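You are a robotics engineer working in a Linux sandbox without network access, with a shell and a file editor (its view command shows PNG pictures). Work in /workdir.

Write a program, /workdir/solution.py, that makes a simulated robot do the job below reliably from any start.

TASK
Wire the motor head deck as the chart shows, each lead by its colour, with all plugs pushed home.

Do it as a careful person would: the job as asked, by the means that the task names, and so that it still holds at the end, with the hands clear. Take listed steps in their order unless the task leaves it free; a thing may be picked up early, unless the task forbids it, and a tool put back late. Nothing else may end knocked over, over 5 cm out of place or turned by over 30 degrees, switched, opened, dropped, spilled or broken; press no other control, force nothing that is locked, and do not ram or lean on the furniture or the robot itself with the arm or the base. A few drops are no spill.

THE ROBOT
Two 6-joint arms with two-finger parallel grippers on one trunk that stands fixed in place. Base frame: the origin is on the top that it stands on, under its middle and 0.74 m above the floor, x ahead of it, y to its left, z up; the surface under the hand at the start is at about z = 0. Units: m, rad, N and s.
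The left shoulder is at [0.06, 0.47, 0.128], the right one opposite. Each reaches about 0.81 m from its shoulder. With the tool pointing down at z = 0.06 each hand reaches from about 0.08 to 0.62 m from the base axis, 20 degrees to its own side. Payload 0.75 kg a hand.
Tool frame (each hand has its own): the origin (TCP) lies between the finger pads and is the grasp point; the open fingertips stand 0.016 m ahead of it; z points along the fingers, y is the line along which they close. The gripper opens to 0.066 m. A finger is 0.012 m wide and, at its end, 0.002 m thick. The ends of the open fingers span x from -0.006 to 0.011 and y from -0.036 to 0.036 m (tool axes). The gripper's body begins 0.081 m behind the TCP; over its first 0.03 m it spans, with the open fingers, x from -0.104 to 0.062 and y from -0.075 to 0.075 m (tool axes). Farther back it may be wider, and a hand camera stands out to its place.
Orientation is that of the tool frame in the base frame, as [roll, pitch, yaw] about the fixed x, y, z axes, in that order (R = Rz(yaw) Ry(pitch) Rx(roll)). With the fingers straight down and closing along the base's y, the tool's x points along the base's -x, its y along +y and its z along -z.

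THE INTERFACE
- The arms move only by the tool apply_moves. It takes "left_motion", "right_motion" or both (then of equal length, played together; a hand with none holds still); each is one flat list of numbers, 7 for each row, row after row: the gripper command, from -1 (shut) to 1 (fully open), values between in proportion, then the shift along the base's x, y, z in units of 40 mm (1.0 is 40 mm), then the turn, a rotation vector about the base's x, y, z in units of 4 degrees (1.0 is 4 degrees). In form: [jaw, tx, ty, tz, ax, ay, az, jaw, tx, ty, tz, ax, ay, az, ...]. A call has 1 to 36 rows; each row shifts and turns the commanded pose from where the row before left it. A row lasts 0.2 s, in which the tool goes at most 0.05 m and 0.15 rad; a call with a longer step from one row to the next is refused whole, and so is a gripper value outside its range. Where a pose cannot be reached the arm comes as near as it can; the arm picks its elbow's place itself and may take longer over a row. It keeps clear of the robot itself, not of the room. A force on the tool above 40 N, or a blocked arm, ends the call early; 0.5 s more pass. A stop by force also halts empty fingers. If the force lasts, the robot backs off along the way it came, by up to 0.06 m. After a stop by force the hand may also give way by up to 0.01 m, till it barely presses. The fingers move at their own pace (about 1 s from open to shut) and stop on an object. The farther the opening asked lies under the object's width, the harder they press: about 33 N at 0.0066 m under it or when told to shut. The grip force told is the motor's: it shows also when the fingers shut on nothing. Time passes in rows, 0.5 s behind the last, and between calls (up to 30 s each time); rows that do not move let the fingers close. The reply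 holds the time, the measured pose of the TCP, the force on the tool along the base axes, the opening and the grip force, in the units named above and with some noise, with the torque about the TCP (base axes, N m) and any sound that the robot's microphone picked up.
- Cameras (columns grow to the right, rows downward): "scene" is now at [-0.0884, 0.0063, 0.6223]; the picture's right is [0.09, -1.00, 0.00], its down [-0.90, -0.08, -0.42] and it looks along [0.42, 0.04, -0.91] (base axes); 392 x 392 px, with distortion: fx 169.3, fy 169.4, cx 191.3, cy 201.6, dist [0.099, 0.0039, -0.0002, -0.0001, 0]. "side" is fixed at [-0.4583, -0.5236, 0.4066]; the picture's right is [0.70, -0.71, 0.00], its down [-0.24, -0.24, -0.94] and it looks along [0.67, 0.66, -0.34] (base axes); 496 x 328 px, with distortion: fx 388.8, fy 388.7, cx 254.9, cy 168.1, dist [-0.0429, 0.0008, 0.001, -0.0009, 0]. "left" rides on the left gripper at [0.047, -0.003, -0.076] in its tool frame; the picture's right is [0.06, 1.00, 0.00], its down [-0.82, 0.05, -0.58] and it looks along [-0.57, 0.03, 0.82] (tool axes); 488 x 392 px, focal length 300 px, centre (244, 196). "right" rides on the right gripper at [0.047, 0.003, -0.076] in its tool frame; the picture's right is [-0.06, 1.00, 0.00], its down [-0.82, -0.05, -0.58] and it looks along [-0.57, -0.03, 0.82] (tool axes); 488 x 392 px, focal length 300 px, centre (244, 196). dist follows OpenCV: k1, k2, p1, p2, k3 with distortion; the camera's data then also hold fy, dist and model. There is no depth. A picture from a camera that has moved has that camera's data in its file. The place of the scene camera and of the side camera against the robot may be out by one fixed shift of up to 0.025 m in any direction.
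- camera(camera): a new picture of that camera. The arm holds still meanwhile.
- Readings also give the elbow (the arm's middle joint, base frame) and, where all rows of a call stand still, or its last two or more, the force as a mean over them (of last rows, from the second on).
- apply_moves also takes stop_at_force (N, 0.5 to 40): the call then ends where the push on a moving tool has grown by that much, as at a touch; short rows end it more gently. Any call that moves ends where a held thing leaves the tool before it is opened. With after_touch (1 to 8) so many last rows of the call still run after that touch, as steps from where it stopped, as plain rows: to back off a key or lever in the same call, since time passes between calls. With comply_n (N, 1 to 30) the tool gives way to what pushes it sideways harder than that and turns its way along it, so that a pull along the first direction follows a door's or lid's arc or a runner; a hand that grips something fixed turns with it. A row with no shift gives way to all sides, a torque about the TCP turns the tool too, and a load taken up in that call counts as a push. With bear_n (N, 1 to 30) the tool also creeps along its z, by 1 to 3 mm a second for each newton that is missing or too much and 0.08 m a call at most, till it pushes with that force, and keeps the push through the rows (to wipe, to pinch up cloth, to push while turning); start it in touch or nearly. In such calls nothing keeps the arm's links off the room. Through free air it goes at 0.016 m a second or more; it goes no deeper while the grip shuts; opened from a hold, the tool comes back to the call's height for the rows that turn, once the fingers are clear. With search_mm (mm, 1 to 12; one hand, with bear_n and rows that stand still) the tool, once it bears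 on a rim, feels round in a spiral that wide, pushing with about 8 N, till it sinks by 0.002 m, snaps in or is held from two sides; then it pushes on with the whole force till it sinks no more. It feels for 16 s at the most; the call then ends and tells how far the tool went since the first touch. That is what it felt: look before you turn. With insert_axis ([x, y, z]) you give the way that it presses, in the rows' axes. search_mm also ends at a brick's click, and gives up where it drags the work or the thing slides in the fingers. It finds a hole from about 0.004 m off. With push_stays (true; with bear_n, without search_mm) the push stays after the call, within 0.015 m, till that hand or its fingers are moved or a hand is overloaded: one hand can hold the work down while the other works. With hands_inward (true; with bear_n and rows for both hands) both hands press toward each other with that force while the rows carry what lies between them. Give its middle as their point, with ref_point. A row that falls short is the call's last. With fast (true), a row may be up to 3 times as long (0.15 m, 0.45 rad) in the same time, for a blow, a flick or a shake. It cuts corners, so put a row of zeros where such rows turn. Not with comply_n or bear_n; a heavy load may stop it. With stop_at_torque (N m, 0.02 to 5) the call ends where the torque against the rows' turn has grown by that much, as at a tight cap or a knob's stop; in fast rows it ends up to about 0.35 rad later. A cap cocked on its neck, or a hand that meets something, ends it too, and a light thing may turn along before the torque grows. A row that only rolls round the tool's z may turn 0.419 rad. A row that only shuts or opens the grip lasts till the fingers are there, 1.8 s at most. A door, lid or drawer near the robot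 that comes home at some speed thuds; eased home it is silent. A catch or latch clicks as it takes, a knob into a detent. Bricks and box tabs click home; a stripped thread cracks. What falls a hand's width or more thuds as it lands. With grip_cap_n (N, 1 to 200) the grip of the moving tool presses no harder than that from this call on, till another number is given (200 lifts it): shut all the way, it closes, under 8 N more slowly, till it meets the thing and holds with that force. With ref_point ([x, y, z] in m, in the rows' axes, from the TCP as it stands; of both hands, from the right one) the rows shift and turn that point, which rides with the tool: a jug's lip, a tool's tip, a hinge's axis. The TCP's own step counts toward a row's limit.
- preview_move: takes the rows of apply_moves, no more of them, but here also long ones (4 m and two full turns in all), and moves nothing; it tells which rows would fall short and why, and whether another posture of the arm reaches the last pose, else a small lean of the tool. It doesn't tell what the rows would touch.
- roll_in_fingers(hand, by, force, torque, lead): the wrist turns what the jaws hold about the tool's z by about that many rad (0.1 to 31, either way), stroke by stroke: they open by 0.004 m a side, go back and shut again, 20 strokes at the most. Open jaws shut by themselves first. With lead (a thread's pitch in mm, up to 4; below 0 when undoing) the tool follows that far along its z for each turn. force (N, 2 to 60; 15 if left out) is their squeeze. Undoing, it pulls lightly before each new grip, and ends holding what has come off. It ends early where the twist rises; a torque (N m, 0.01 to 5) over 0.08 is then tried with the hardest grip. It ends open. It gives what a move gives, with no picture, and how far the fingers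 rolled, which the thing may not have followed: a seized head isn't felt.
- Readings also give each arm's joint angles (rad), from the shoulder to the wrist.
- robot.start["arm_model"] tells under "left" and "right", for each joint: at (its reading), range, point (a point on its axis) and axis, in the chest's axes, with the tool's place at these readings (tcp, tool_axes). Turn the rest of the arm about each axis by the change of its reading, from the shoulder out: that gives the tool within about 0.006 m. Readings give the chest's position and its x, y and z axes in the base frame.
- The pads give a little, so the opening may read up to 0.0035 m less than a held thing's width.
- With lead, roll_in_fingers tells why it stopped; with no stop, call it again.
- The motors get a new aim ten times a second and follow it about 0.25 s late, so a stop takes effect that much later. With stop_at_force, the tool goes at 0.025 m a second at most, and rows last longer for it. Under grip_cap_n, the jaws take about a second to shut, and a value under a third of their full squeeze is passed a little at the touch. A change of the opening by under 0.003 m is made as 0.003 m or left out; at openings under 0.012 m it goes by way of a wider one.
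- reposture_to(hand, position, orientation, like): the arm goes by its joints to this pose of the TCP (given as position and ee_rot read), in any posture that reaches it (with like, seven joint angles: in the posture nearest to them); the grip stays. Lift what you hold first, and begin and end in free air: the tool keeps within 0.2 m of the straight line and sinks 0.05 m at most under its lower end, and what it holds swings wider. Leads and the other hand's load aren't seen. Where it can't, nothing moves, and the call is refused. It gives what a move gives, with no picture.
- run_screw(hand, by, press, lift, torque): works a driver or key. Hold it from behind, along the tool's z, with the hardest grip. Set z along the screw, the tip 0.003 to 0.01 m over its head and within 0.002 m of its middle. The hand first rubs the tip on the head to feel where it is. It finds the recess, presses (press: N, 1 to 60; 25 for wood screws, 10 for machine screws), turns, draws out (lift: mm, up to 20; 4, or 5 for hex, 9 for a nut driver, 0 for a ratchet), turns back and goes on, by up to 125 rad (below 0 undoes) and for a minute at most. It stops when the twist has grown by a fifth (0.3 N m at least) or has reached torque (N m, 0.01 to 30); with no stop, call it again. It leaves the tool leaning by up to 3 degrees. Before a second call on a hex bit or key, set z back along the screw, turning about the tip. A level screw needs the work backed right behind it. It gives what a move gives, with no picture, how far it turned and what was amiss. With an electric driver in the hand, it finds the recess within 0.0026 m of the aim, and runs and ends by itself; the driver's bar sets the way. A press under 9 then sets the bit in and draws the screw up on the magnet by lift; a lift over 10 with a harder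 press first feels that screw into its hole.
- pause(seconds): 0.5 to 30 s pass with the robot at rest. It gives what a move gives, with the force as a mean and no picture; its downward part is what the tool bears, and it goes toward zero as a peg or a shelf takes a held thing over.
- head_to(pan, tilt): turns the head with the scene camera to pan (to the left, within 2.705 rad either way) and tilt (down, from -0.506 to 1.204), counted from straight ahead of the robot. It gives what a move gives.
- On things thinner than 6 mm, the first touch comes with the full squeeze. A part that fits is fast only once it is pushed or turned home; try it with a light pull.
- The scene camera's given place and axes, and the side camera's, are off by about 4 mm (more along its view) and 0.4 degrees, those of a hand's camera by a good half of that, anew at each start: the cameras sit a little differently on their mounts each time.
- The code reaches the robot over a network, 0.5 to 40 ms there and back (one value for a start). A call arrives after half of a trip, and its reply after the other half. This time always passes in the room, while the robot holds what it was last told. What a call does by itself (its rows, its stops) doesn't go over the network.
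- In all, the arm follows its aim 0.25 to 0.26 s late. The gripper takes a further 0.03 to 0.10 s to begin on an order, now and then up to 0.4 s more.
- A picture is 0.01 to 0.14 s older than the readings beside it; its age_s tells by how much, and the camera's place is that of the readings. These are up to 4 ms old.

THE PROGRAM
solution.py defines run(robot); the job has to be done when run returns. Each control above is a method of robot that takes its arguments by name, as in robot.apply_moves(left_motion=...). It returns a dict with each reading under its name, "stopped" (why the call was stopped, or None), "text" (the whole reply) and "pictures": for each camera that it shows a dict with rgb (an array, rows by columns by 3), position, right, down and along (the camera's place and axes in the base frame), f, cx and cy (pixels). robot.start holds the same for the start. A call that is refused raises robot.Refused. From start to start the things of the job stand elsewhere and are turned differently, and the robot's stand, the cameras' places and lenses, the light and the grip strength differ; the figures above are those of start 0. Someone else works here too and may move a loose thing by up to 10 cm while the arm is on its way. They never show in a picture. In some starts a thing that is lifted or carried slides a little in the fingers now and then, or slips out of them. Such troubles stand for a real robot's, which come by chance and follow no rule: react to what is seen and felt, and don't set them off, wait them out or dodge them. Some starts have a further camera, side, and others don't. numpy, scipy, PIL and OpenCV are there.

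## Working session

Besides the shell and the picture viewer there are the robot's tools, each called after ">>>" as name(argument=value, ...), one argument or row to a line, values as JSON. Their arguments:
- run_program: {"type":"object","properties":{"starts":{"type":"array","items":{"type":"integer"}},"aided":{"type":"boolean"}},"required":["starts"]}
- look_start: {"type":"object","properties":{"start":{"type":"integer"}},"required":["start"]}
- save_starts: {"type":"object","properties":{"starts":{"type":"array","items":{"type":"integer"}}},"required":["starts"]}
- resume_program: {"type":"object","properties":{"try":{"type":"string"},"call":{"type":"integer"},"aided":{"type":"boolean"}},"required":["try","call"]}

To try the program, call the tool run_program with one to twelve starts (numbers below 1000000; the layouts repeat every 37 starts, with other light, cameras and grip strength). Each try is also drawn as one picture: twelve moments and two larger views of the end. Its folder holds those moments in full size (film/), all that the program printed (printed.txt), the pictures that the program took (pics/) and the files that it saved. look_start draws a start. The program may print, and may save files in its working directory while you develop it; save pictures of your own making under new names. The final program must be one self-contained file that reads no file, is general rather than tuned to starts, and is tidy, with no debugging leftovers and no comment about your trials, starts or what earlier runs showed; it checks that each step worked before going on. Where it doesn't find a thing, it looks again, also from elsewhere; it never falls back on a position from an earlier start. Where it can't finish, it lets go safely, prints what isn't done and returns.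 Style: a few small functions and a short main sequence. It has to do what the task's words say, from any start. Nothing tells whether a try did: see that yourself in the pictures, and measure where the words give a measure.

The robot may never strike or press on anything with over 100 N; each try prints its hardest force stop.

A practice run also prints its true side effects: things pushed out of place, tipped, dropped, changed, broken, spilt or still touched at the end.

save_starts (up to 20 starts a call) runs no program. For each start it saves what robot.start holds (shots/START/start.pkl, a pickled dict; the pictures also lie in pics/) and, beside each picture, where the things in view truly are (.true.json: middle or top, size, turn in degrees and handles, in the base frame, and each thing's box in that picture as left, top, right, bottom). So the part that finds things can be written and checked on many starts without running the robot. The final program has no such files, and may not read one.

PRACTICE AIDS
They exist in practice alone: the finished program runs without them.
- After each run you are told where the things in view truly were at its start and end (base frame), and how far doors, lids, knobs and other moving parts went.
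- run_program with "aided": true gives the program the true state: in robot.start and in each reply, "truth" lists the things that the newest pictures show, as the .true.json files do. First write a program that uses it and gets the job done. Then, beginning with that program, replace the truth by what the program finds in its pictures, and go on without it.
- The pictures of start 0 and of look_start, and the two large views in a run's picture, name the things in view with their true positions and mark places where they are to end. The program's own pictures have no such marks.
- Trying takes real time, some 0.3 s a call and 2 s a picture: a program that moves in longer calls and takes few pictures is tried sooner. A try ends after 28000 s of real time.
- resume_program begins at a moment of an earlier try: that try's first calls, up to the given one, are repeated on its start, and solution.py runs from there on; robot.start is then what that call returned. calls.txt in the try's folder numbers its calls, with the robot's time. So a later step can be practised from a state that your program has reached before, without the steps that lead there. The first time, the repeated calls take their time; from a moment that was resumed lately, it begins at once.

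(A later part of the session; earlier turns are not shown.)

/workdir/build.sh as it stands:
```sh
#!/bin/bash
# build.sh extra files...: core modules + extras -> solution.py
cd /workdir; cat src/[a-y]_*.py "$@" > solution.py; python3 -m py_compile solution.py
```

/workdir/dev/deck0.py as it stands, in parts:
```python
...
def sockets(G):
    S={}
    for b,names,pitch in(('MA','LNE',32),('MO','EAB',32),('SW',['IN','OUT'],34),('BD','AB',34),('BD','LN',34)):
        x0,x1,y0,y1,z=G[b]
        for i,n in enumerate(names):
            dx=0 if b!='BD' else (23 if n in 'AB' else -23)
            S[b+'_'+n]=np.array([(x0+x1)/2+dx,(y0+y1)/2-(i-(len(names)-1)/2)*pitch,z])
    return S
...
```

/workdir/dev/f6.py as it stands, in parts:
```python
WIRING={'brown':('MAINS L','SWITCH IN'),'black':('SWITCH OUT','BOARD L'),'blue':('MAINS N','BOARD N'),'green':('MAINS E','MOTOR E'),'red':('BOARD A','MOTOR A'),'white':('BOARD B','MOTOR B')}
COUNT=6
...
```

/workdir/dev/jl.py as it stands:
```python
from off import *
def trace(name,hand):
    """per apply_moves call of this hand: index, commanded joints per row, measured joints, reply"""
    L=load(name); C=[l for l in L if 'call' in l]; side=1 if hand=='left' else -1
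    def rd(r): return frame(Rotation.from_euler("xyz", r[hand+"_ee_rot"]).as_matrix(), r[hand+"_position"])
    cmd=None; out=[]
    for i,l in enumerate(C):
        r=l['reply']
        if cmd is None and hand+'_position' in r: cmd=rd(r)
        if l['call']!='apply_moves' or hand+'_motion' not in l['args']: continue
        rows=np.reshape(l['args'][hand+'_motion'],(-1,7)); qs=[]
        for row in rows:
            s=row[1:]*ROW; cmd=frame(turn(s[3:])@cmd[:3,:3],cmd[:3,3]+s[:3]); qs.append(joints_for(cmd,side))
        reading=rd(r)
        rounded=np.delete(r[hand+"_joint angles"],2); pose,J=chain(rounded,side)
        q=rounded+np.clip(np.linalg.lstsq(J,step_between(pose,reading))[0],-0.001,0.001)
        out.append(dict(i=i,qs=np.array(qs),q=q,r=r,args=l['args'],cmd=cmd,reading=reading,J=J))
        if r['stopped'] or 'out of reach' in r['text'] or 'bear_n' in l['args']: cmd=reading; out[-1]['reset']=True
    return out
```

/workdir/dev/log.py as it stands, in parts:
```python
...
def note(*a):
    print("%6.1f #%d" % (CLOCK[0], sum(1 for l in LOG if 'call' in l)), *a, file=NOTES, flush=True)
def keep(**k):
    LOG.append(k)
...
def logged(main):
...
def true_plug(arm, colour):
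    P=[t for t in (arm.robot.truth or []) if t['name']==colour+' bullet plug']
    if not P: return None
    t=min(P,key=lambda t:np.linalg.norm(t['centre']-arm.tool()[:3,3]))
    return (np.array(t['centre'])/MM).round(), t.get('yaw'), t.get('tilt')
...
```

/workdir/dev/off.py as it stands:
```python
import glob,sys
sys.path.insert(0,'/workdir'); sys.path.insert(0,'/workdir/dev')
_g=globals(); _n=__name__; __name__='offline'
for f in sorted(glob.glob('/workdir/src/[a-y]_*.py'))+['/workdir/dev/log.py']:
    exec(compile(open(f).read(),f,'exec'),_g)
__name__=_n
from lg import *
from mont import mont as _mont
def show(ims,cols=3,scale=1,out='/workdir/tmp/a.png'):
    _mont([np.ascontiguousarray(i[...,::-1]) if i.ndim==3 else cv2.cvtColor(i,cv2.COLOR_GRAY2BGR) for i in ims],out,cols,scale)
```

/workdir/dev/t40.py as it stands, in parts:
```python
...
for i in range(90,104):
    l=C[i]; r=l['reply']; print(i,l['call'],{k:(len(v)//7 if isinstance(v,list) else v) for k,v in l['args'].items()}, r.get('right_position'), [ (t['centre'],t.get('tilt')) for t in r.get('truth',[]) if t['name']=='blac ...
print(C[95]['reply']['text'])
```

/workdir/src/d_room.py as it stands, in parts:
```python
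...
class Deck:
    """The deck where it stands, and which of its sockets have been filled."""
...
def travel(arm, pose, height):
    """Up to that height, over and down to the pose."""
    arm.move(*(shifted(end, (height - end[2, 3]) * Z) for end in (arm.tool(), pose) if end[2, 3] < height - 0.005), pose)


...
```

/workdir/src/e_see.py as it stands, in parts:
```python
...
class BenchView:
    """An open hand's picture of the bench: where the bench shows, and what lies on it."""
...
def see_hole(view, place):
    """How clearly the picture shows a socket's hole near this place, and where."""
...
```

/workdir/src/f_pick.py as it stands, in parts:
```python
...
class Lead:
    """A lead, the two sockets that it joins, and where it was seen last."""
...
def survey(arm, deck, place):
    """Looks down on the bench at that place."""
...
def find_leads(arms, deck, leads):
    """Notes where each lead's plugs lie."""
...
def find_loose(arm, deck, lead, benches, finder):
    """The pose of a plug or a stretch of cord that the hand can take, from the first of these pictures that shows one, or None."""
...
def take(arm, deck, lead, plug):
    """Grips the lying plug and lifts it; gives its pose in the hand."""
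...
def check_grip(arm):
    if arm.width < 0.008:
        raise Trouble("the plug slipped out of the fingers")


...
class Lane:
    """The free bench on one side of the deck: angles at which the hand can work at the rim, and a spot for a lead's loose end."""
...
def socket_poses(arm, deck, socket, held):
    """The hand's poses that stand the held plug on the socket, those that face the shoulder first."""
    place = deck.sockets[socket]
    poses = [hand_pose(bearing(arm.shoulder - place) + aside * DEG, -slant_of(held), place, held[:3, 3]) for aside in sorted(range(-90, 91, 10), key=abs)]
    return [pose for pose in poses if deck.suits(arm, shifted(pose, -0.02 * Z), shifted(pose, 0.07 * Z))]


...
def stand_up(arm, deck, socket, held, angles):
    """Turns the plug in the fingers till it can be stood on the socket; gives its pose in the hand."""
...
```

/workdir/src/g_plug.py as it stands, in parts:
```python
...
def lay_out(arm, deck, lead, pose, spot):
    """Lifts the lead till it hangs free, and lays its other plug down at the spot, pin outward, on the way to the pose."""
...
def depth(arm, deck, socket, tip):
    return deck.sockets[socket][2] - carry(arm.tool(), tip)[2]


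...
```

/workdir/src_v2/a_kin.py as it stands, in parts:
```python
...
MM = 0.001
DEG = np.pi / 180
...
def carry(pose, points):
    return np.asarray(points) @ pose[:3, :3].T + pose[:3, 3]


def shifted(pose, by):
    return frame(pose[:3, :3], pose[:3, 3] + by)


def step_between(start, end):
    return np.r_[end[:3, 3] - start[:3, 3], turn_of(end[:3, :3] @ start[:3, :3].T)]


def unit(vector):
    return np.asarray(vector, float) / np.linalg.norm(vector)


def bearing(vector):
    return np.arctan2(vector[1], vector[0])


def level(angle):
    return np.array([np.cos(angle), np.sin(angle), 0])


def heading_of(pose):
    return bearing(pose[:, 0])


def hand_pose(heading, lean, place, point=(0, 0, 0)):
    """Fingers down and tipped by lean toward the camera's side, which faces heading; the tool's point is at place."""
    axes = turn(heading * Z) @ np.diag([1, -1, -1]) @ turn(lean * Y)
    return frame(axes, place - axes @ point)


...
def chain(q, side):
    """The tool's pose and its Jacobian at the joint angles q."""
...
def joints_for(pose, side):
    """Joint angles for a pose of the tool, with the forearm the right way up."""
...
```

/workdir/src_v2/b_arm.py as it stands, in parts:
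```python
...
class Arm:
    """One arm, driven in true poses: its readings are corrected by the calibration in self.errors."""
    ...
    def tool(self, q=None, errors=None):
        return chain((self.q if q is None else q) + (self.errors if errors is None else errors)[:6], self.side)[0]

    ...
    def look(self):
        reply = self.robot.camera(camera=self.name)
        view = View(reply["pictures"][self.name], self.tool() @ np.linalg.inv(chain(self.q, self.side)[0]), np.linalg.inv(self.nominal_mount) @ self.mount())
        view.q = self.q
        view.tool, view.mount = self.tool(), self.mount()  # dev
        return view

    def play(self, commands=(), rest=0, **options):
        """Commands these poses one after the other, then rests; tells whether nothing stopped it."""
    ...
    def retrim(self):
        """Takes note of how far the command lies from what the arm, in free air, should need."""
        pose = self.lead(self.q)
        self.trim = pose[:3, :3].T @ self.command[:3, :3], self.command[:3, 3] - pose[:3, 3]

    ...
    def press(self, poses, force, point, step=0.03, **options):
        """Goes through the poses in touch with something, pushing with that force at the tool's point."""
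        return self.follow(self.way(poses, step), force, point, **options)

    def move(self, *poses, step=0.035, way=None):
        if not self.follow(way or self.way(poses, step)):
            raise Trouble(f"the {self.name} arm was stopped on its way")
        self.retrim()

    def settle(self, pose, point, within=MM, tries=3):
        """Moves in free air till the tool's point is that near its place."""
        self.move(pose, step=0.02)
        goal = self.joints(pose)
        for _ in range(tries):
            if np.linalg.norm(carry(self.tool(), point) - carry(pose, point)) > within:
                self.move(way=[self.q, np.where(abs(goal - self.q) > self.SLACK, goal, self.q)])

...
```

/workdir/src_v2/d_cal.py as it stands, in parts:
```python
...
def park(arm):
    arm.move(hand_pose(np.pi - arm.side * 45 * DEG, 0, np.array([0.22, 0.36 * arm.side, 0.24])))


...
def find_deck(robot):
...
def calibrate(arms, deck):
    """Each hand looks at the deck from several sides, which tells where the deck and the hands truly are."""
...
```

```bash
cd /workdir && cat > dev/t45.py <<'E'
from jl import *
np.set_printoptions(precision=1,suppress=True,linewidth=220,formatter={'float':lambda x:'%6.1f'%x})
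hand=sys.argv[2]; T=trace(sys.argv[1],hand); a,b,s=map(int,sys.argv[3:6])
for t in [t for t in T if a<=t['i']<b][::s]:
    d=step_between(t['reading'],t['cmd'])
    print(t['i'],len(t['qs']),'dpos',d[:3]*1e3,'drot base',d[3:]*1e3,'tool',d[3:]@t['reading'][:3,:3]*1e3,'e',(t['qs'][-1]-t['q'])*1e3, 'q6 %.1f'%t['q'][5], t.get('reset',''))
E
python3 dev/t45.py 021_start2 left 0 130 2; echo; python3 dev/t45.py 021_start2 left 130 1200 60; echo;  python3 dev/t45.py 021_start0 right 0 92 3
```

```text
0 10 dpos [ -60.4  295.1  -41.0] drot base [   5.2  -17.7 -777.9] tool [ -12.3  -17.1  777.8] e [-1712.1   55.3   99.9   38.2 -155.1 -2491.5] q6 -0.2 
6 6 dpos [ -60.0  292.8  -30.5] drot base [ -64.1 -174.1 -764.3] tool [ -41.7  -32.3  784.7] e [-750.6 -701.4  869.2   88.7  -67.1 -1575.8] q6 -0.8 
10 6 dpos [ -60.7  292.4  -23.2] drot base [ 178.2  -49.1 -756.4] tool [ -29.2   35.6  777.3] e [-330.4 -1029.2 1470.6   58.4 -541.4 5262.7] q6 -2.2 
14 8 dpos [ -60.6  294.6  -26.3] drot base [ -48.8  -56.7 -771.2] tool [  18.2  -39.0  773.6] e [-232.4 -1018.4 1312.7    1.6 -325.6 -1018.3] q6 1.1 
18 5 dpos [ -61.1  292.3  -37.8] drot base [ -19.6 -254.1 -733.7] tool [   3.1   -3.3  776.7] e [-377.0 -911.5 1307.2  114.8 -297.5 -1257.9] q6 2.3 
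38 7 dpos [ -59.4  288.0  -37.5] drot base [-341.5  -69.4 -696.8] tool [  -3.7  -25.8  778.6] e [-738.2 -483.8  715.8 -295.8 -117.3 -1542.5] q6 0.6 
42 4 dpos [ -58.7  295.2  -40.3] drot base [-347.4  -60.4 -703.6] tool [  -1.8  -16.8  786.9] e [-1994.6 -324.2  325.9 -751.9   57.1 -2739.8] q6 0.9 
46 4 dpos [ -57.6  294.7  -39.4] drot base [-300.1  -59.7 -722.7] tool [ -17.8  -16.7  784.4] e [-923.7  286.0 -192.2 -336.6 -222.5 -1668.0] q6 -0.1 
62 5 dpos [ -58.1  290.4  -36.6] drot base [-340.8  -68.6 -697.4] tool [   3.1  -27.9  778.8] e [-770.2 -432.5  652.2 -300.2 -119.6 -1566.3] q6 0.6 
69 3 dpos [ -59.6  292.5  -44.1] drot base [-392.1  -25.0 -680.3] tool [  -6.7  -10.4  785.5] e [-962.0 -263.9  619.9 -482.7 -252.6 -1488.9] q6 0.5 
71 2 dpos [ -59.1  292.5  -43.3] drot base [-390.3  -30.1 -676.6] tool [  -5.9  -13.3  781.6] e [-967.4 -214.3  598.1 -497.3 -288.5 -1452.6] q6 0.5 
73 1 dpos [ -53.0  290.0  -34.0] drot base [-404.2  -57.7 -671.8] tool [   2.1  -45.0  784.8] e [-972.1 -314.2  587.5 -455.5 -196.1 -1525.5] q6 0.5 
75 2 dpos [ -60.6  291.9  -42.8] drot base [ -65.2  122.0 -761.4] tool [  -5.2   -4.2  773.8] e [-708.9 -506.1  898.6 -168.5 -429.3 -1347.3] q6 2.8 
77 7 dpos [ -57.0  289.5  -31.1] drot base [ -44.6  -32.2 -776.8] tool [  20.6   27.3  778.0] e [-810.4 -551.9  833.1   19.9 -284.9 -1610.0] q6 2.8 
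79 2 dpos [ -58.6  293.9  -33.4] drot base [ -27.2  -41.1 -776.5] tool [  13.1   13.2  777.9] e [-933.4 -540.8  735.8   14.0 -170.4 -1726.5] q6 2.7 
83 12 dpos [ -59.5  295.4  -32.1] drot base [ 239.6 -363.1 -655.5] tool [  18.5  -23.3  786.1] e [-2086.4 -108.9  189.7  527.5  730.1 -2632.7] q6 1.6 
86 17 dpos [ -57.7  287.7  -35.5] drot base [ 344.9  -21.8 -687.6] tool [   9.1  -29.0  769.0] e [-402.5 -923.2 1022.2   -6.0 -289.8 -1082.7] q6 1.5 
89 1 dpos [ -58.1  293.1  -40.6] drot base [ 358.2  -10.3 -685.9] tool [  -8.9  -14.7  773.7] e [-438.3 -872.0 1035.8  -53.1 -335.1 -1064.2] q6 1.5 
91 1 dpos [ -58.5  286.6  -27.4] drot base [ 331.0  -35.0 -687.0] tool [  21.0  -36.5  762.3] e [-412.6 -932.3 1016.8   -2.0 -295.1 -1094.2] q6 1.5 
93 3 dpos [ -59.3  293.1  -41.4] drot base [ 352.9   -8.7 -688.6] tool [  -0.0  -15.8  773.6] e [-431.5 -856.8 1051.1  -83.3 -365.3 -1021.9] q6 1.6 
95 1 dpos [ -61.8  296.5  -51.8] drot base [ 371.7   19.2 -686.0] tool [ -15.7   12.4  780.3] e [-428.2 -755.7 1069.9 -211.4 -424.8 -871.8] q6 1.6 
97 1 dpos [ -57.0  290.0  -39.7] drot base [ 345.4   -7.6 -690.9] tool [   6.3  -15.3  772.3] e [-437.2 -807.7 1045.8 -137.3 -404.3 -963.7] q6 1.6 
100 4 dpos [ -59.3  289.7  -26.5] drot base [ 319.6  -24.9 -700.5] tool [  24.7  -31.0  769.3] e [-325.4 -1065.6  949.6   66.9  -70.5 -1132.9] q6 1.5 
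102 10 dpos [ -57.4  292.5  -37.6] drot base [-339.5  -70.0 -710.5] tool [  -1.2  -20.8  790.3] e [-780.2 -422.1  640.9 -308.5 -109.2 -1589.9] q6 0.6 
109 3 dpos [ -58.9  293.4  -42.8] drot base [-130.1  111.4 -748.6] tool [ -10.1  -13.7  767.7] e [-876.4 -338.5  679.2 -234.0 -425.9 -1464.1] q6 -0.2 
111 3 dpos [ -56.3  294.2  -43.3] drot base [-127.8  115.9 -752.8] tool [ -14.8  -11.1  772.1] e [-875.9 -299.8  681.6 -277.4 -470.0 -1417.5] q6 -0.2 
113 27 dpos [ -58.5  292.9  -41.8] drot base [ -79.2  182.2 -750.3] tool [  -1.1   -5.5  776.1] e [-672.0 -560.9  924.8 -204.9 -427.5 -1292.2] q6 2.8 
115 1 dpos [ -58.5  293.2  -40.9] drot base [ -82.7  186.3 -746.2] tool [  -7.0   -3.0  773.5] e [-664.2 -493.6  928.0 -228.9 -487.6 -1241.1] q6 2.8 
117 1 dpos [ -54.8  292.2  -32.8] drot base [ -31.7  -23.1 -778.7] tool [   9.1   13.9  779.5] e [-850.8 -520.8  800.2    8.4 -266.1 -1643.6] q6 2.8 
120 1 dpos [ -58.4  292.6  -34.6] drot base [ -19.2  -41.5 -775.4] tool [   9.0   13.9  776.6] e [-1052.1 -583.2  713.3   26.2  -95.1 -1846.4] q6 2.8 
123 1 dpos [ -53.6  293.4  -39.0] drot base [ 249.4 -129.7 -714.4] tool [  -9.7  -21.6  767.4] e [-111.4 -894.1 1143.4  -83.7 -276.4 -746.8] q6 1.1 
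126 1 dpos [ -57.4  286.6  -33.4] drot base [ 235.5 -125.6 -724.4] tool [   6.9  -25.5  771.5] e [ -85.5 -882.4 1127.6  -82.9 -277.8 -726.7] q6 1.2 
128 1 dpos [ -58.3  290.9  -27.2] drot base [ 226.3 -140.8 -724.6] tool [  11.4  -35.1  771.2] e [ -89.0 -926.7 1134.9  -69.7 -255.2 -750.0] q6 1.2 

130 1 dpos [ -58.1  287.6  -22.4] drot base [ 219.8 -147.7 -725.1] tool [  15.2  -50.0  770.1] e [ -77.4 -940.1 1126.2  -73.1 -243.7 -741.6] q6 1.1 
194 1 dpos [ -56.1  291.6  -34.0] drot base [-315.6 -149.7 -696.6] tool [ -31.4    4.4  778.6] e [-467.1 -709.4 1143.0   -7.2 -243.1 4911.8] q6 -1.9 
259 2 dpos [ -55.7  289.2  -19.7] drot base [ 215.8   54.5 -724.6] tool [  34.4  -16.4  757.1] e [ -50.3 -946.3 1220.1  -47.6 -308.7 -695.9] q6 1.8 
327 1 dpos [ -54.9  288.8  -20.0] drot base [ 335.3  -39.9 -676.8] tool [  20.6  -44.3  754.7] e [-449.8 -911.1 1020.2  -50.4 -339.0 -1071.7] q6 1.6 
394 1 dpos [ -56.3  290.6  -34.3] drot base [-362.6 -277.8 -642.6] tool [ -23.5    6.9  788.0] e [-715.4 -409.5  751.8 -213.2  -26.2 4794.0] q6 -2.1 
460 1 dpos [ -60.3  287.0  -24.8] drot base [ 279.4 -302.1 -660.7] tool [  -5.1  -53.0  776.5] e [-1073.4 -856.9  828.9 1087.3  122.1 -2649.4] q6 0.8 
525 1 dpos [ -59.7  291.8  -39.3] drot base [-128.7 -415.4 -640.1] tool [ -16.1  -17.5  773.5] e [-941.2 -362.1  644.2  -74.3  253.1 4606.4] q6 -1.5 
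602 1 dpos [ -58.8  291.3  -29.4] drot base [ 264.1  -34.6 -718.9] tool [  11.3  -29.8  766.0] e [-536.5 -874.9 1004.2   71.6 -319.5 -1281.4] q6 1.4 
669 2 dpos [ -60.5  287.2  -23.8] drot base [-292.5 -245.2 -698.0] tool [ -40.9   14.5  794.3] e [-718.6 -562.5  807.8 -111.7    9.0 4772.5] q6 -1.9 
740 1 dpos [ -61.2  292.7  -37.5] drot base [ 367.5  -10.0 -676.5] tool [  -9.1  -16.0  769.7] e [-407.1 -892.2 1037.6  -55.7 -310.2 -1030.8] q6 1.5 
805 1 dpos [ -59.4  288.3  -26.3] drot base [-387.5 -303.1 -618.4] tool [ -40.2   12.6  789.1] e [-714.8 -435.1  750.7 -216.4    7.3 4801.9] q6 -2.1 
870 1 dpos [ -59.4  289.3  -35.4] drot base [ 325.5 -291.0 -632.8] tool [ -12.5  -19.7  768.4] e [-1096.9 -807.6  831.9 1266.5   90.4 -2845.8] q6 0.9 
939 1 dpos [ -59.7  283.1  -32.6] drot base [-102.4 -364.2 -694.2] tool [ -29.8  -11.1  789.9] e [-863.5 -473.3  705.9   43.1  163.0 -1688.6] q6 -1.3 
1011 3 dpos [ -63.5  288.1  -37.5] drot base [ 244.3  -29.3 -738.5] tool [  -7.0  -19.1  778.1] e [-501.3 -802.4 1014.6   23.8 -344.5 -1222.8] q6 1.3 
1083 1 dpos [ -62.9  287.6  -27.6] drot base [ 355.3  -32.5 -685.9] tool [  13.5  -35.5  772.2] e [-399.3 -928.3 1025.9  -28.4 -299.2 -1063.7] q6 1.5 
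1155 1 dpos [ -60.7  289.7  -37.1] drot base [ 340.9 -305.5 -628.5] tool [ -10.7  -22.9  777.2] e [-1193.6 -836.8  828.0 1391.4  163.6 -3034.0] q6 0.9 

1 9 dpos [  -1.1   -1.9   -6.2] drot base [ -17.6   -7.7    5.4] tool [  17.9    6.9   -5.6] e [  14.5   -5.8   24.8  -18.9  -15.2    8.4] q6 -0.2 
25 7 dpos [  -0.3    2.6    1.3] drot base [  23.7  -30.3   18.3] tool [  41.5    1.4   -9.8] e [  10.3  -31.7   54.1  -19.0  -55.8    0.6] q6 -1.1 
31 8 dpos [  -1.2    3.1    2.3] drot base [  14.3    0.5   -6.1] tool [ -14.0    1.2    6.8] e [   2.2    3.3  -13.8    2.6   -2.6    8.0] q6 1.5 
37 22 dpos [  -0.1   -2.9   -7.1] drot base [ -15.4   -5.1    3.6] tool [  15.2    5.4   -3.8] e [   4.4   -5.2   27.9  -15.3  -17.5    1.4] q6 -0.0 
54 6 dpos [  -0.5   -3.6   -6.6] drot base [  -7.6   14.6    5.9] tool [   9.7   14.1   -3.6] e [ -11.9    4.4   23.2    3.5   -7.6  -21.7] q6 1.0 
60 5 dpos [   1.8    1.2   -0.0] drot base [  -7.0   -9.9    7.4] tool [   8.9  -10.7   -2.9] e [   6.6    2.5   -6.1   -9.5   -4.0    0.2] q6 0.3 
69 3 dpos [  -1.8    1.4   -6.2] drot base [ -11.7    5.5   12.8] tool [  14.3    6.7   -9.2] e [   8.3   20.3   -6.9   -4.6   -0.3   -2.6] q6 0.7 
72 1 dpos [   4.0   -0.0    1.2] drot base [   4.9   -8.2   -1.3] tool [  -3.5   -8.9    1.1] e [  -6.1   -1.4   -5.1   -5.1   -2.0   -2.4] q6 0.7 
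75 1 dpos [   6.1    3.9    5.4] drot base [  15.7  -18.1   -4.6] tool [ -13.3  -20.3    2.4] e [  -4.5   -5.4  -18.2   -5.0   -0.2    3.4] q6 0.7 
78 1 dpos [   1.0    0.6   -5.9] drot base [  28.7    5.1   -3.9] tool [  21.0   20.5    0.7] e [  -7.9   -3.9   24.7   11.5  -47.2  -10.5] q6 -2.8 
81 2 dpos [  -2.0    1.8    2.6] drot base [  44.9    1.3    1.0] tool [  26.3   36.4    1.7] e [   0.5  -26.6   26.8    9.4  -44.9   -1.8] q6 -2.7 
86 10 dpos [   2.7   -2.2    1.3] drot base [  -0.4  -10.1  -18.9] tool [  12.5  -11.5   13.1] e [  -1.0   -1.8   -0.2  -16.4   -3.6   16.8] q6 0.5 
90 1 dpos [  -3.0    2.7   -5.6] drot base [  -5.7  -10.6   -2.3] tool [  11.8   -0.6   -3.3] e [  14.4   15.8   -2.3  -30.4   -4.9   35.9] q6 0.4 
```

```bash
cd /workdir && cat > dev/x1.py <<'E'
def main(robot):
    arm=Arm(robot,'left',1)
    np.set_printoptions(precision=1,suppress=True,linewidth=220,formatter={'float':lambda x:'%6.1f'%x})
    place=np.array([0.27,0.03,0.16])
    arm.move(hand_pose(bearing(arm.shoulder-place)+0.5,-30*DEG,place))
    qc=joints_for(arm.command,1)
    def step(d,rows=1,rest=0):
        nonlocal qc
        q0=arm.q; d=np.array(d,float)*1e-3
        arm.play([chain(qc+d*(k+1)/rows,1)[0] for k in range(rows)],rest=rest); qc=qc+d
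        note(rows,rest,'cmd',d*1e3,'dq',(arm.q-q0)*1e3,'e',(qc-arm.q)*1e3)
    E=np.eye(6)
    step(np.zeros(6),1,3)
    for j,steps in ((4,[3,3,3,3,-3,-3,-3,-3,10,-10,10,-10,1,1,1,1,1,1]),(3,[4,4,4,-4,-4,-4,12,-12]),(1,[10,10,10,-10,-10,-10,-10,-10,30,-30]),(2,[10,10,10,-10,-10,-10,-10,20]),(0,[8,8,-8,-8,-8,8])):
        for s in steps:
            step(E[j]*s)
            if abs(s)>=10 and j in(4,1): step(np.zeros(6),1,2)
    for k in range(3):
        step(E[1]*40,5,2); step(E[1]*-40,5,2)
        step(E[4]*15,5,2); step(E[4]*-15,5,2)
run=logged(main)
E
./build.sh dev/log.py dev/x1.py
```

```text
(no output)
```

>>> run_program(
  starts=[0],
  aided=true,
)

```text
start 0: the program ran to its end; ended at 80 s after 78 calls; force stops 0; side effects: none; picture: runs/022_start0/film.png
truly, at the start (base frame, m): brown lead middle [0.376, 0.249, 0.002]; brown bullet plug middle [0.283, 0.264, 0.006], turned -101.0 degrees; brown bullet plug middle [0.297, 0.227, 0.006], turned -101.0 degrees; black lead middle [0.302, -0.116, 0.009]; black bullet plug middle [0.207, -0.13, 0.006], turned -76.0 degrees; black bullet plug middle [0.234, -0.158, 0.006], turned -76.0 degrees; blue lead middle [0.183, 0.203, 0.01]; blue bullet plug middle [0.082, 0.234, 0.006], turned -105.0 degrees; blue bullet plug middle [0.093, 0.196, 0.006], turned -105.0 degrees; green lead middle [0.286, 0.391, 0.002]; green bullet plug middle [0.204, 0.445, 0.006], turned -114.0 degrees; green bullet plug middle [0.208, 0.406, 0.006], turned -114.0 degrees; red lead middle [0.19, -0.198, 0.002]; red bullet plug middle [0.089, -0.157, 0.006], turned -103.0 degrees; red bullet plug middle [0.1, -0.195, 0.006], turned -103.0 degrees; white lead middle [0.148, -0.273, 0.002]
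truly, at the end (base frame, m): brown lead middle [0.376, 0.249, 0.002]; brown bullet plug middle [0.283, 0.264, 0.006], turned -101.0 degrees; brown bullet plug middle [0.297, 0.227, 0.006], turned -101.0 degrees; black lead middle [0.302, -0.116, 0.009]; black bullet plug middle [0.207, -0.13, 0.006], turned -76.0 degrees; black bullet plug middle [0.234, -0.158, 0.006], turned -76.0 degrees; blue lead middle [0.183, 0.203, 0.01]; blue bullet plug middle [0.082, 0.234, 0.006], turned -105.0 degrees; blue bullet plug middle [0.093, 0.196, 0.006], turned -105.0 degrees; green lead middle [0.286, 0.391, 0.002]; green bullet plug middle [0.204, 0.445, 0.006], turned -114.0 degrees; green bullet plug middle [0.208, 0.406, 0.006], turned -114.0 degrees; red lead middle [0.19, -0.198, 0.002]; red bullet plug middle [0.089, -0.157, 0.006], turned -103.0 degrees; red bullet plug middle [0.1, -0.195, 0.006], turned -103.0 degrees; white lead middle [0.148, -0.273, 0.002]
wall 55 cpu 1
```

```bash
cd /workdir && cut -c8- runs/022_start0/notes.txt
```

```text
#2 1 3 cmd [   0.0    0.0    0.0    0.0    0.0    0.0] dq [   0.0   -0.6    2.0   -2.8   -2.0    0.0] e [   6.7   -2.7   -6.2  -17.9    0.6    7.8]
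#3 1 0 cmd [   0.0    0.0    0.0    0.0    3.0    0.0] dq [   0.4   -0.9    2.0   -0.2   -1.2    0.0] e [   6.2   -1.8   -8.2  -17.6    4.8    7.8]
#4 1 0 cmd [   0.0    0.0    0.0    0.0    3.0    0.0] dq [  -0.4   -1.4    1.0   -2.0   -1.8   -3.0] e [   6.6   -0.4   -9.2  -15.6    9.6   10.8]
#5 1 0 cmd [   0.0    0.0    0.0    0.0    3.0    0.0] dq [   0.0   -0.5    0.7    2.2    4.3   -6.0] e [   6.6    0.1   -9.9  -17.8    8.2   16.8]
#6 1 0 cmd [   0.0    0.0    0.0    0.0    3.0    0.0] dq [   0.5   -3.3    3.8    0.5   -1.1   -1.3] e [   6.2    3.4  -13.7  -18.3   12.3   18.1]
#7 1 0 cmd [  -0.0   -0.0   -0.0   -0.0   -3.0   -0.0] dq [  -0.1   -0.3    0.4    0.0   -0.1   -0.0] e [   6.2    3.7  -14.2  -18.3    9.5   18.1]
#8 1 0 cmd [  -0.0   -0.0   -0.0   -0.0   -3.0   -0.0] dq [   0.0   -0.1   -0.2    0.1    0.3   -0.1] e [   6.2    3.8  -13.9  -18.4    6.2   18.3]
#9 1 0 cmd [  -0.0   -0.0   -0.0   -0.0   -3.0   -0.0] dq [   0.0   -0.0   -0.2    0.1    0.3   -0.1] e [   6.2    3.8  -13.7  -18.5    2.9   18.4]
#10 1 0 cmd [  -0.0   -0.0   -0.0   -0.0   -3.0   -0.0] dq [   0.8    0.3   -0.5    0.7   -0.7    0.6] e [   5.4    3.5  -13.2  -19.1    0.6   17.8]
#11 1 0 cmd [   0.0    0.0    0.0    0.0   10.0    0.0] dq [  -0.9    0.2    0.1    2.0    5.5   -2.3] e [   6.3    3.3  -13.3  -21.2    5.1   20.1]
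#12 1 2 cmd [   0.0    0.0    0.0    0.0    0.0    0.0] dq [   0.0   -0.2   -0.1    0.2    0.6   -0.3] e [   6.3    3.5  -13.2  -21.3    4.5   20.4]
#13 1 0 cmd [  -0.0   -0.0   -0.0   -0.0  -10.0   -0.0] dq [   0.5   -0.3    0.0   -5.7   -9.5    0.6] e [   5.8    3.8  -13.2  -15.6    4.0   19.8]
#14 1 2 cmd [   0.0    0.0    0.0    0.0    0.0    0.0] dq [  -0.3   -0.9    0.6    0.0   -4.7   -0.4] e [   6.1    4.7  -13.8  -15.6    8.7   20.3]
#15 1 0 cmd [   0.0    0.0    0.0    0.0   10.0    0.0] dq [  -0.2    0.2   -0.2   -0.2    3.5   -0.8] e [   6.2    4.6  -13.6  -15.4   15.2   21.1]
#16 1 2 cmd [   0.0    0.0    0.0    0.0    0.0    0.0] dq [   0.1   -0.2    0.6   -0.2    2.6    0.3] e [   6.2    4.7  -14.2  -15.3   12.6   20.8]
#17 1 0 cmd [  -0.0   -0.0   -0.0   -0.0  -10.0   -0.0] dq [  -0.1   -0.4    0.2    0.1    0.0   -0.2] e [   6.2    5.1  -14.4  -15.4    2.6   21.0]
#18 1 2 cmd [   0.0    0.0    0.0    0.0    0.0    0.0] dq [   0.5    0.5   -1.2   -0.8    1.7    1.1] e [   5.8    4.6  -13.2  -14.6    0.8   19.8]
#19 1 0 cmd [   0.0    0.0    0.0    0.0    1.0    0.0] dq [   0.1    0.1    0.0    0.2    0.3    0.0] e [   5.7    4.5  -13.2  -14.7    1.6   19.8]
#20 1 0 cmd [   0.0    0.0    0.0    0.0    1.0    0.0] dq [   0.2   -1.1   -0.0   -0.6   -0.6    0.0] e [   5.5    5.6  -13.2  -14.2    3.2   19.8]
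#21 1 0 cmd [   0.0    0.0    0.0    0.0    1.0    0.0] dq [   0.0   -0.1   -0.1    0.1    0.3    0.0] e [   5.5    5.7  -13.2  -14.3    3.9   19.8]
#22 1 0 cmd [   0.0    0.0    0.0    0.0    1.0    0.0] dq [   0.0   -0.1   -0.2    0.1    0.3    0.0] e [   5.5    5.8  -12.9  -14.3    4.6   19.8]
#23 1 0 cmd [   0.0    0.0    0.0    0.0    1.0    0.0] dq [   0.1    0.2   -0.6    0.1    0.1    0.0] e [   5.4    5.6  -12.3  -14.4    5.6   19.8]
#24 1 0 cmd [   0.0    0.0    0.0    0.0    1.0    0.0] dq [   0.2   -0.2    0.5   -0.7   -2.4    0.0] e [   5.2    5.7  -12.8  -13.8    9.0   19.8]
#25 1 0 cmd [   0.0    0.0    0.0    4.0    0.0    0.0] dq [   0.3   -0.1    0.4   -0.2    2.1    0.0] e [   4.9    5.8  -13.2   -9.6    6.9   19.8]
#26 1 0 cmd [   0.0    0.0    0.0    4.0    0.0    0.0] dq [  -0.3   -0.2    0.4    9.0   -2.7    0.0] e [   5.2    6.1  -13.6  -14.6    9.6   19.8]
#27 1 0 cmd [   0.0    0.0    0.0    4.0    0.0    0.0] dq [  -0.4   -0.4    0.5    0.0    0.0    0.0] e [   5.6    6.4  -14.1  -10.6    9.6   19.8]
#28 1 0 cmd [  -0.0   -0.0   -0.0   -4.0   -0.0   -0.0] dq [   0.2   -0.1    0.1    0.0    0.0    0.0] e [   5.3    6.5  -14.2  -14.6    9.6   19.8]
#29 1 0 cmd [  -0.0   -0.0   -0.0   -4.0   -0.0   -0.0] dq [  -0.4   -0.0   -0.3    0.0    1.0    0.0] e [   5.7    6.5  -13.9  -18.6    8.6   19.8]
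#30 1 0 cmd [  -0.0   -0.0   -0.0   -4.0   -0.0   -0.0] dq [   0.0    0.0    0.0    0.0    0.0    0.0] e [   5.7    6.5  -13.9  -22.6    8.6   19.8]
#31 1 0 cmd [   0.0    0.0    0.0   12.0    0.0    0.0] dq [   0.0   -0.1   -0.2    0.0    0.0    0.0] e [   5.7    6.6  -13.7  -10.6    8.6   19.8]
#32 1 0 cmd [  -0.0   -0.0   -0.0  -12.0   -0.0   -0.0] dq [   0.0    0.0    0.0    0.0    0.0    0.0] e [   5.7    6.6  -13.7  -22.6    8.6   19.8]
#33 1 0 cmd [   0.0   10.0    0.0    0.0    0.0    0.0] dq [   0.8    0.6   -0.5   -2.0    4.9    0.0] e [   4.9   16.1  -13.2  -20.6    3.6   19.8]
#34 1 2 cmd [   0.0    0.0    0.0    0.0    0.0    0.0] dq [   0.0    0.2    0.0    0.0    0.1    0.0] e [   4.9   15.8  -13.2  -20.6    3.5   19.8]
#35 1 0 cmd [   0.0   10.0    0.0    0.0    0.0    0.0] dq [  -0.2    4.9    0.2    0.0   -2.7    0.0] e [   5.1   20.9  -13.4  -20.6    6.2   19.8]
#36 1 2 cmd [   0.0    0.0    0.0    0.0    0.0    0.0] dq [  -0.0    0.1    0.2    0.0   -0.3    0.0] e [   5.1   20.8  -13.7  -20.6    6.5   19.8]
#37 1 0 cmd [   0.0   10.0    0.0    0.0    0.0    0.0] dq [   0.0   10.6   -0.4   -6.9   -0.5    2.8] e [   5.1   20.2  -13.2  -13.7    7.1   17.0]
#38 1 2 cmd [   0.0    0.0    0.0    0.0    0.0    0.0] dq [   0.2    0.1    0.4    0.2   -1.4   -0.9] e [   4.9   20.1  -13.7  -13.9    8.4   17.9]
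#39 1 0 cmd [  -0.0  -10.0   -0.0   -0.0   -0.0   -0.0] dq [   0.0   -0.3    1.1   -2.1    3.8    1.0] e [   4.9   10.3  -14.8  -11.8    4.6   16.8]
#40 1 2 cmd [   0.0    0.0    0.0    0.0    0.0    0.0] dq [   0.2    0.4   -0.8   -0.2   -1.8    0.0] e [   4.7   10.0  -13.9  -11.6    6.4   16.8]
#41 1 0 cmd [  -0.0  -10.0   -0.0   -0.0   -0.0   -0.0] dq [  -0.1   -0.3    0.4    0.0   -0.1    0.0] e [   4.7    0.3  -14.3  -11.6    6.5   16.8]
#42 1 2 cmd [   0.0    0.0    0.0    0.0    0.0    0.0] dq [   0.0   -0.2   -0.4    0.0    0.6    0.0] e [   4.7    0.5  -13.9  -11.6    5.9   16.8]
#43 1 0 cmd [  -0.0  -10.0   -0.0   -0.0   -0.0   -0.0] dq [   0.6   -4.2   -0.7    2.0    5.4    0.0] e [   4.2   -5.3  -13.2  -13.6    0.6   16.8]
#44 1 2 cmd [   0.0    0.0    0.0    0.0    0.0    0.0] dq [  -0.7   -1.1   -0.4    0.8   -0.7   -0.3] e [   4.9   -4.2  -12.9  -14.4    1.3   17.2]
#45 1 0 cmd [  -0.0  -10.0   -0.0   -0.0   -0.0   -0.0] dq [   0.0  -11.1    0.2    7.7   -6.1   -4.7] e [   4.9   -3.1  -13.1  -22.1    7.4   21.8]
#46 1 2 cmd [   0.0    0.0    0.0    0.0    0.0    0.0] dq [   0.4   -0.5   -0.0   -6.5    2.8    0.0] e [   4.5   -2.6  -13.0  -15.6    4.6   21.8]
#47 1 0 cmd [  -0.0  -10.0   -0.0   -0.0   -0.0   -0.0] dq [  -0.4   -7.3    0.2    3.0    3.0   -0.4] e [   4.9   -5.4  -13.2  -18.6    1.6   22.2]
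#48 1 2 cmd [   0.0    0.0    0.0    0.0    0.0    0.0] dq [   0.1   -0.2    0.0    0.0    2.0    0.4] e [   4.8   -5.2  -13.2  -18.6   -0.4   21.8]
#49 1 0 cmd [   0.0   30.0    0.0    0.0    0.0    0.0] dq [  -0.1    6.6   -2.0   -3.7   -5.4    2.0] e [   4.9   18.2  -11.2  -14.9    4.9   19.8]
#50 1 2 cmd [   0.0    0.0    0.0    0.0    0.0    0.0] dq [   0.0    0.3    0.1   -0.1   -0.6    0.0] e [   4.9   17.9  -11.3  -14.9    5.6   19.8]
#51 1 0 cmd [  -0.0  -30.0   -0.0   -0.0   -0.0   -0.0] dq [   0.1   -5.7   -0.1    1.2    3.0    0.0] e [   4.8   -6.4  -11.2  -16.0    2.6   19.8]
#52 1 2 cmd [   0.0    0.0    0.0    0.0    0.0    0.0] dq [   0.2   -0.3    0.0    0.1    1.0    0.0] e [   4.6   -6.2  -11.2  -16.1    1.6   19.8]
#53 1 0 cmd [   0.0    0.0   10.0    0.0    0.0    0.0] dq [  -0.2   -1.0    0.8   -0.1   -3.0    0.0] e [   4.8   -5.2   -2.0  -16.0    4.6   19.8]
#54 1 0 cmd [   0.0    0.0   10.0    0.0    0.0    0.0] dq [   0.3   -3.0   17.1   -0.4   -4.0    0.0] e [   4.5   -2.2   -9.1  -15.6    8.6   19.8]
#55 1 0 cmd [   0.0    0.0   10.0    0.0    0.0    0.0] dq [  -0.4   -1.5   10.2   -0.8   -2.1   -0.9] e [   4.9   -0.7   -9.3  -14.8   10.6   20.8]
#56 1 0 cmd [  -0.0   -0.0  -10.0   -0.0   -0.0   -0.0] dq [   0.1   -0.5   -0.1    0.8    6.1    0.9] e [   4.8   -0.2  -19.2  -15.6    4.6   19.8]
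#57 1 0 cmd [  -0.0   -0.0  -10.0   -0.0   -0.0   -0.0] dq [  -0.1    0.6   -9.0   -3.0   -0.5    0.0] e [   4.9   -0.8  -20.2  -12.6    5.0   19.8]
#58 1 0 cmd [  -0.0   -0.0  -10.0   -0.0   -0.0   -0.0] dq [   0.4   -0.6   -8.3    3.1   -0.2    0.0] e [   4.5   -0.2  -22.0  -15.7    5.2   19.8]
#59 1 0 cmd [  -0.0   -0.0  -10.0   -0.0   -0.0   -0.0] dq [  -0.4   -1.2  -10.8   -2.1    2.7    0.0] e [   4.9    1.0  -21.2  -13.6    2.6   19.8]
#60 1 0 cmd [   0.0    0.0   20.0    0.0    0.0    0.0] dq [   0.2    0.0    2.0   -3.0   -2.0    2.0] e [   4.7    1.0   -3.2  -10.6    4.6   17.8]
#61 1 0 cmd [   8.0    0.0    0.0    0.0    0.0    0.0] dq [   0.6    0.8    0.0    8.4    2.7    1.0] e [  12.1    0.3   -3.2  -19.0    1.9   16.8]
#62 1 0 cmd [   8.0    0.0    0.0    0.0    0.0    0.0] dq [   9.1   -1.4    1.9   -0.4    0.3   -1.0] e [  10.9    1.7   -5.2  -18.6    1.6   17.8]
#63 1 0 cmd [  -8.0   -0.0   -0.0   -0.0   -0.0   -0.0] dq [   0.0    0.8   -1.4    2.0    1.0   -4.0] e [   2.9    1.0   -3.8  -20.6    0.5   21.8]
#64 1 0 cmd [  -8.0   -0.0   -0.0   -0.0   -0.0   -0.0] dq [  -6.1   -0.2   -0.1    3.8    0.1   -5.0] e [   1.0    1.1   -3.7  -24.4    0.5   26.8]
#65 1 0 cmd [  -8.0   -0.0   -0.0   -0.0   -0.0   -0.0] dq [  -5.6    0.6   -0.5   -7.5   -1.0    0.0] e [  -1.4    0.5   -3.2  -16.9    1.5   26.8]
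#66 1 0 cmd [   8.0    0.0    0.0    0.0    0.0    0.0] dq [  -0.3   -0.1    3.6   -3.3   -3.7    7.0] e [   6.9    0.7   -6.8  -13.6    5.2   19.8]
#67 5 2 cmd [   0.0   40.0    0.0    0.0    0.0    0.0] dq [   0.1   19.8    4.5    3.2   -1.4   -1.2] e [   6.8   20.8  -11.4  -16.8    6.6   21.0]
#68 5 2 cmd [  -0.0  -40.0   -0.0   -0.0   -0.0   -0.0] dq [  -0.1  -18.6    1.8    1.0    0.0   -0.8] e [   6.9   -0.5  -13.2  -17.8    6.6   21.8]
#69 5 2 cmd [   0.0    0.0    0.0    0.0   15.0    0.0] dq [   1.3   -2.9    2.6   -2.2    8.3    2.0] e [   5.6    2.4  -15.9  -15.6   13.3   19.8]
#70 5 2 cmd [  -0.0   -0.0   -0.0   -0.0  -15.0   -0.0] dq [  -0.5   -1.1    1.4    3.0   -8.3    0.0] e [   6.2    3.6  -17.2  -18.6    6.6   19.8]
#71 5 2 cmd [   0.0   40.0    0.0    0.0    0.0    0.0] dq [  -0.5   24.1   -2.0   -3.0   -5.3    0.1] e [   6.7   19.4  -15.2  -15.6   11.8   19.8]
#72 5 2 cmd [  -0.0  -40.0   -0.0   -0.0   -0.0   -0.0] dq [  -0.0  -18.4   -0.0    1.5    4.4   -1.6] e [   6.7   -2.2  -15.2  -17.1    7.5   21.4]
#73 5 2 cmd [   0.0    0.0    0.0    0.0   15.0    0.0] dq [   0.0   -1.9    0.0    0.5   12.9    1.6] e [   6.7   -0.3  -15.2  -17.6    9.6   19.8]
#74 5 2 cmd [  -0.0   -0.0   -0.0   -0.0  -15.0   -0.0] dq [   0.4   -0.3   -0.7   -2.0  -12.0   -0.6] e [   6.3   -0.0  -14.5  -15.6    6.6   20.5]
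#75 5 2 cmd [   0.0   40.0    0.0    0.0    0.0    0.0] dq [   0.3   20.4    0.1    1.4   -1.6    0.6] e [   6.0   19.6  -14.6  -17.0    8.2   19.8]
#76 5 2 cmd [  -0.0  -40.0   -0.0   -0.0   -0.0   -0.0] dq [  -0.2  -17.1   -1.1    1.8    9.7   -2.3] e [   6.2   -3.3  -13.5  -18.8   -1.5   22.1]
#77 5 2 cmd [   0.0    0.0    0.0    0.0   15.0    0.0] dq [  -0.1   -3.8    0.4    0.2    9.9    0.3] e [   6.3    0.4  -13.9  -19.0    3.6   21.8]
#78 5 2 cmd [  -0.0   -0.0   -0.0   -0.0  -15.0   -0.0] dq [   0.8   -1.4    1.3   -1.4  -18.0    0.0] e [   5.5    1.8  -15.2  -17.6    6.6   21.8]
```

```bash
cd /workdir && cat > dev/x2.py <<'E'
WIRING={'brown':('MAINS L','SWITCH IN'),'black':('SWITCH OUT','BOARD L'),'blue':('MAINS N','BOARD N'),'green':('MAINS E','MOTOR E'),'red':('BOARD A','MOTOR A'),'white':('BOARD B','MOTOR B')}
def sweep(arm, deck, socket, tip, pose, force):
    outward=unit((pose[:3,3]-arm.shoulder)*[1,1,0]); across=np.cross(Z,outward); A=np.c_[outward,across,Z]
    def report(what):
        note('  ',what,(carry(arm.tool(),tip)-carry(pose,tip))@A/MM,arm.force@A,true_plug(arm,arm.colour))
        return depth(arm,deck,socket,tip)>0.0045
    def land(at):
        arm.settle(shifted(at,0.005*Z),tip,MM,2)
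        arm.press([shifted(at,-0.003*Z)],-force*Z,tip,step=0.003)
        return report('land')
    if land(pose): return 0
    arm.press([shifted(arm.tool(),0.008*Z)],0*Z,tip)
    if land(shifted(pose,-0.004*outward-0.004*across)): return 1
    for k in range(7):
        s=(-1)**k
        arm.press([shifted(pose,(-4+1.3*(k+1))*MM*outward+s*0.004*across-0.003*Z)],-force*Z+2.5*s*across,tip,step=0.002)
        if report('wipe'): return 2+k
def main(robot):
    rng=np.random.default_rng(1)
    arms=[Arm(robot,'left',1),Arm(robot,'right',-1)]
    for arm in arms: park(arm)
    deck=Deck(calibrate(arms,find_deck(robot)))
    keep(deck=deck.pose,errors=[a.errors for a in arms])
    leads=[Lead(c,s,deck) for c,s in WIRING.items()]
    arm=arms[SIDE(robot)]
    lead=leads[2] if arm.side>0 else leads[4]
    lead.length=0.26
    find_leads([arm],deck,[lead]); arm.colour=lead.colour
    lane=Lane(arm,deck,lead,lead.sockets[0])
    plug=find_loose(arm,deck,lead,[survey(arm,deck,lead.place)],BenchView.plugs)
    held=stand_up(arm,deck,lead.sockets[0],take(arm,deck,lead,plug),lane.angles)
    for n,socket in enumerate(['MAINS L','MAINS N','SWITCH IN','MOTOR E'] if arm.side>0 else ['BOARD L','BOARD A','SWITCH OUT','MOTOR B']):
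        poses=socket_poses(arm,deck,socket,held)
        if not poses: continue
        pose=poses[min(len(poses)-1,int(rng.integers(0,12)))]; tip=held[:3,3]; place=deck.sockets[socket]
        if n==0: lay_out(arm,deck,lead,pose,lane.spot)
        else: travel(arm,shifted(pose,0.02*Z),0.12)
        arm.move(shifted(pose,0.012*Z))
        view=arm.look(); keep(view=view.pose, tool=view.tool, mount=view.mount, tag="over", colour=arm.colour, socket=socket, held=held)
        clear,hole=see_hole(view,place)
        note('over',socket,round(float(clear),2),(hole-place)[:2]/MM,'aside',round(np.degrees(heading_of(pose) - bearing(arm.shoulder - deck.sockets[socket]) + np.pi) % 360 - 180))
        for trial in range(5):
            off=level(rng.uniform(0,7))*(0,2.5,2.5,3,2)[trial]*MM
            outward=unit((pose[:3,3]-arm.shoulder)*[1,1,0])
            note('trial',socket,'off',off@np.c_[outward,np.cross(Z,outward)]/MM)
            k=sweep(arm,deck,socket,tip,shifted(pose,(hole if clear>0.6 else place)-place+off),(6,4)[trial%2])
            note('RESULT',k)
            arm.press([shifted(arm.tool(),0.015*Z)],3*Z,tip,step=0.01); arm.press([shifted(pose,0.012*Z)],0*Z,tip); arm.retrim()
            check_grip(arm)
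SIDE=lambda robot:int(robot.start['right_position'][0]*1e4)%2
run=logged(main)
E
./build.sh dev/log.py dev/x2.py
```

```text
(no output)
```

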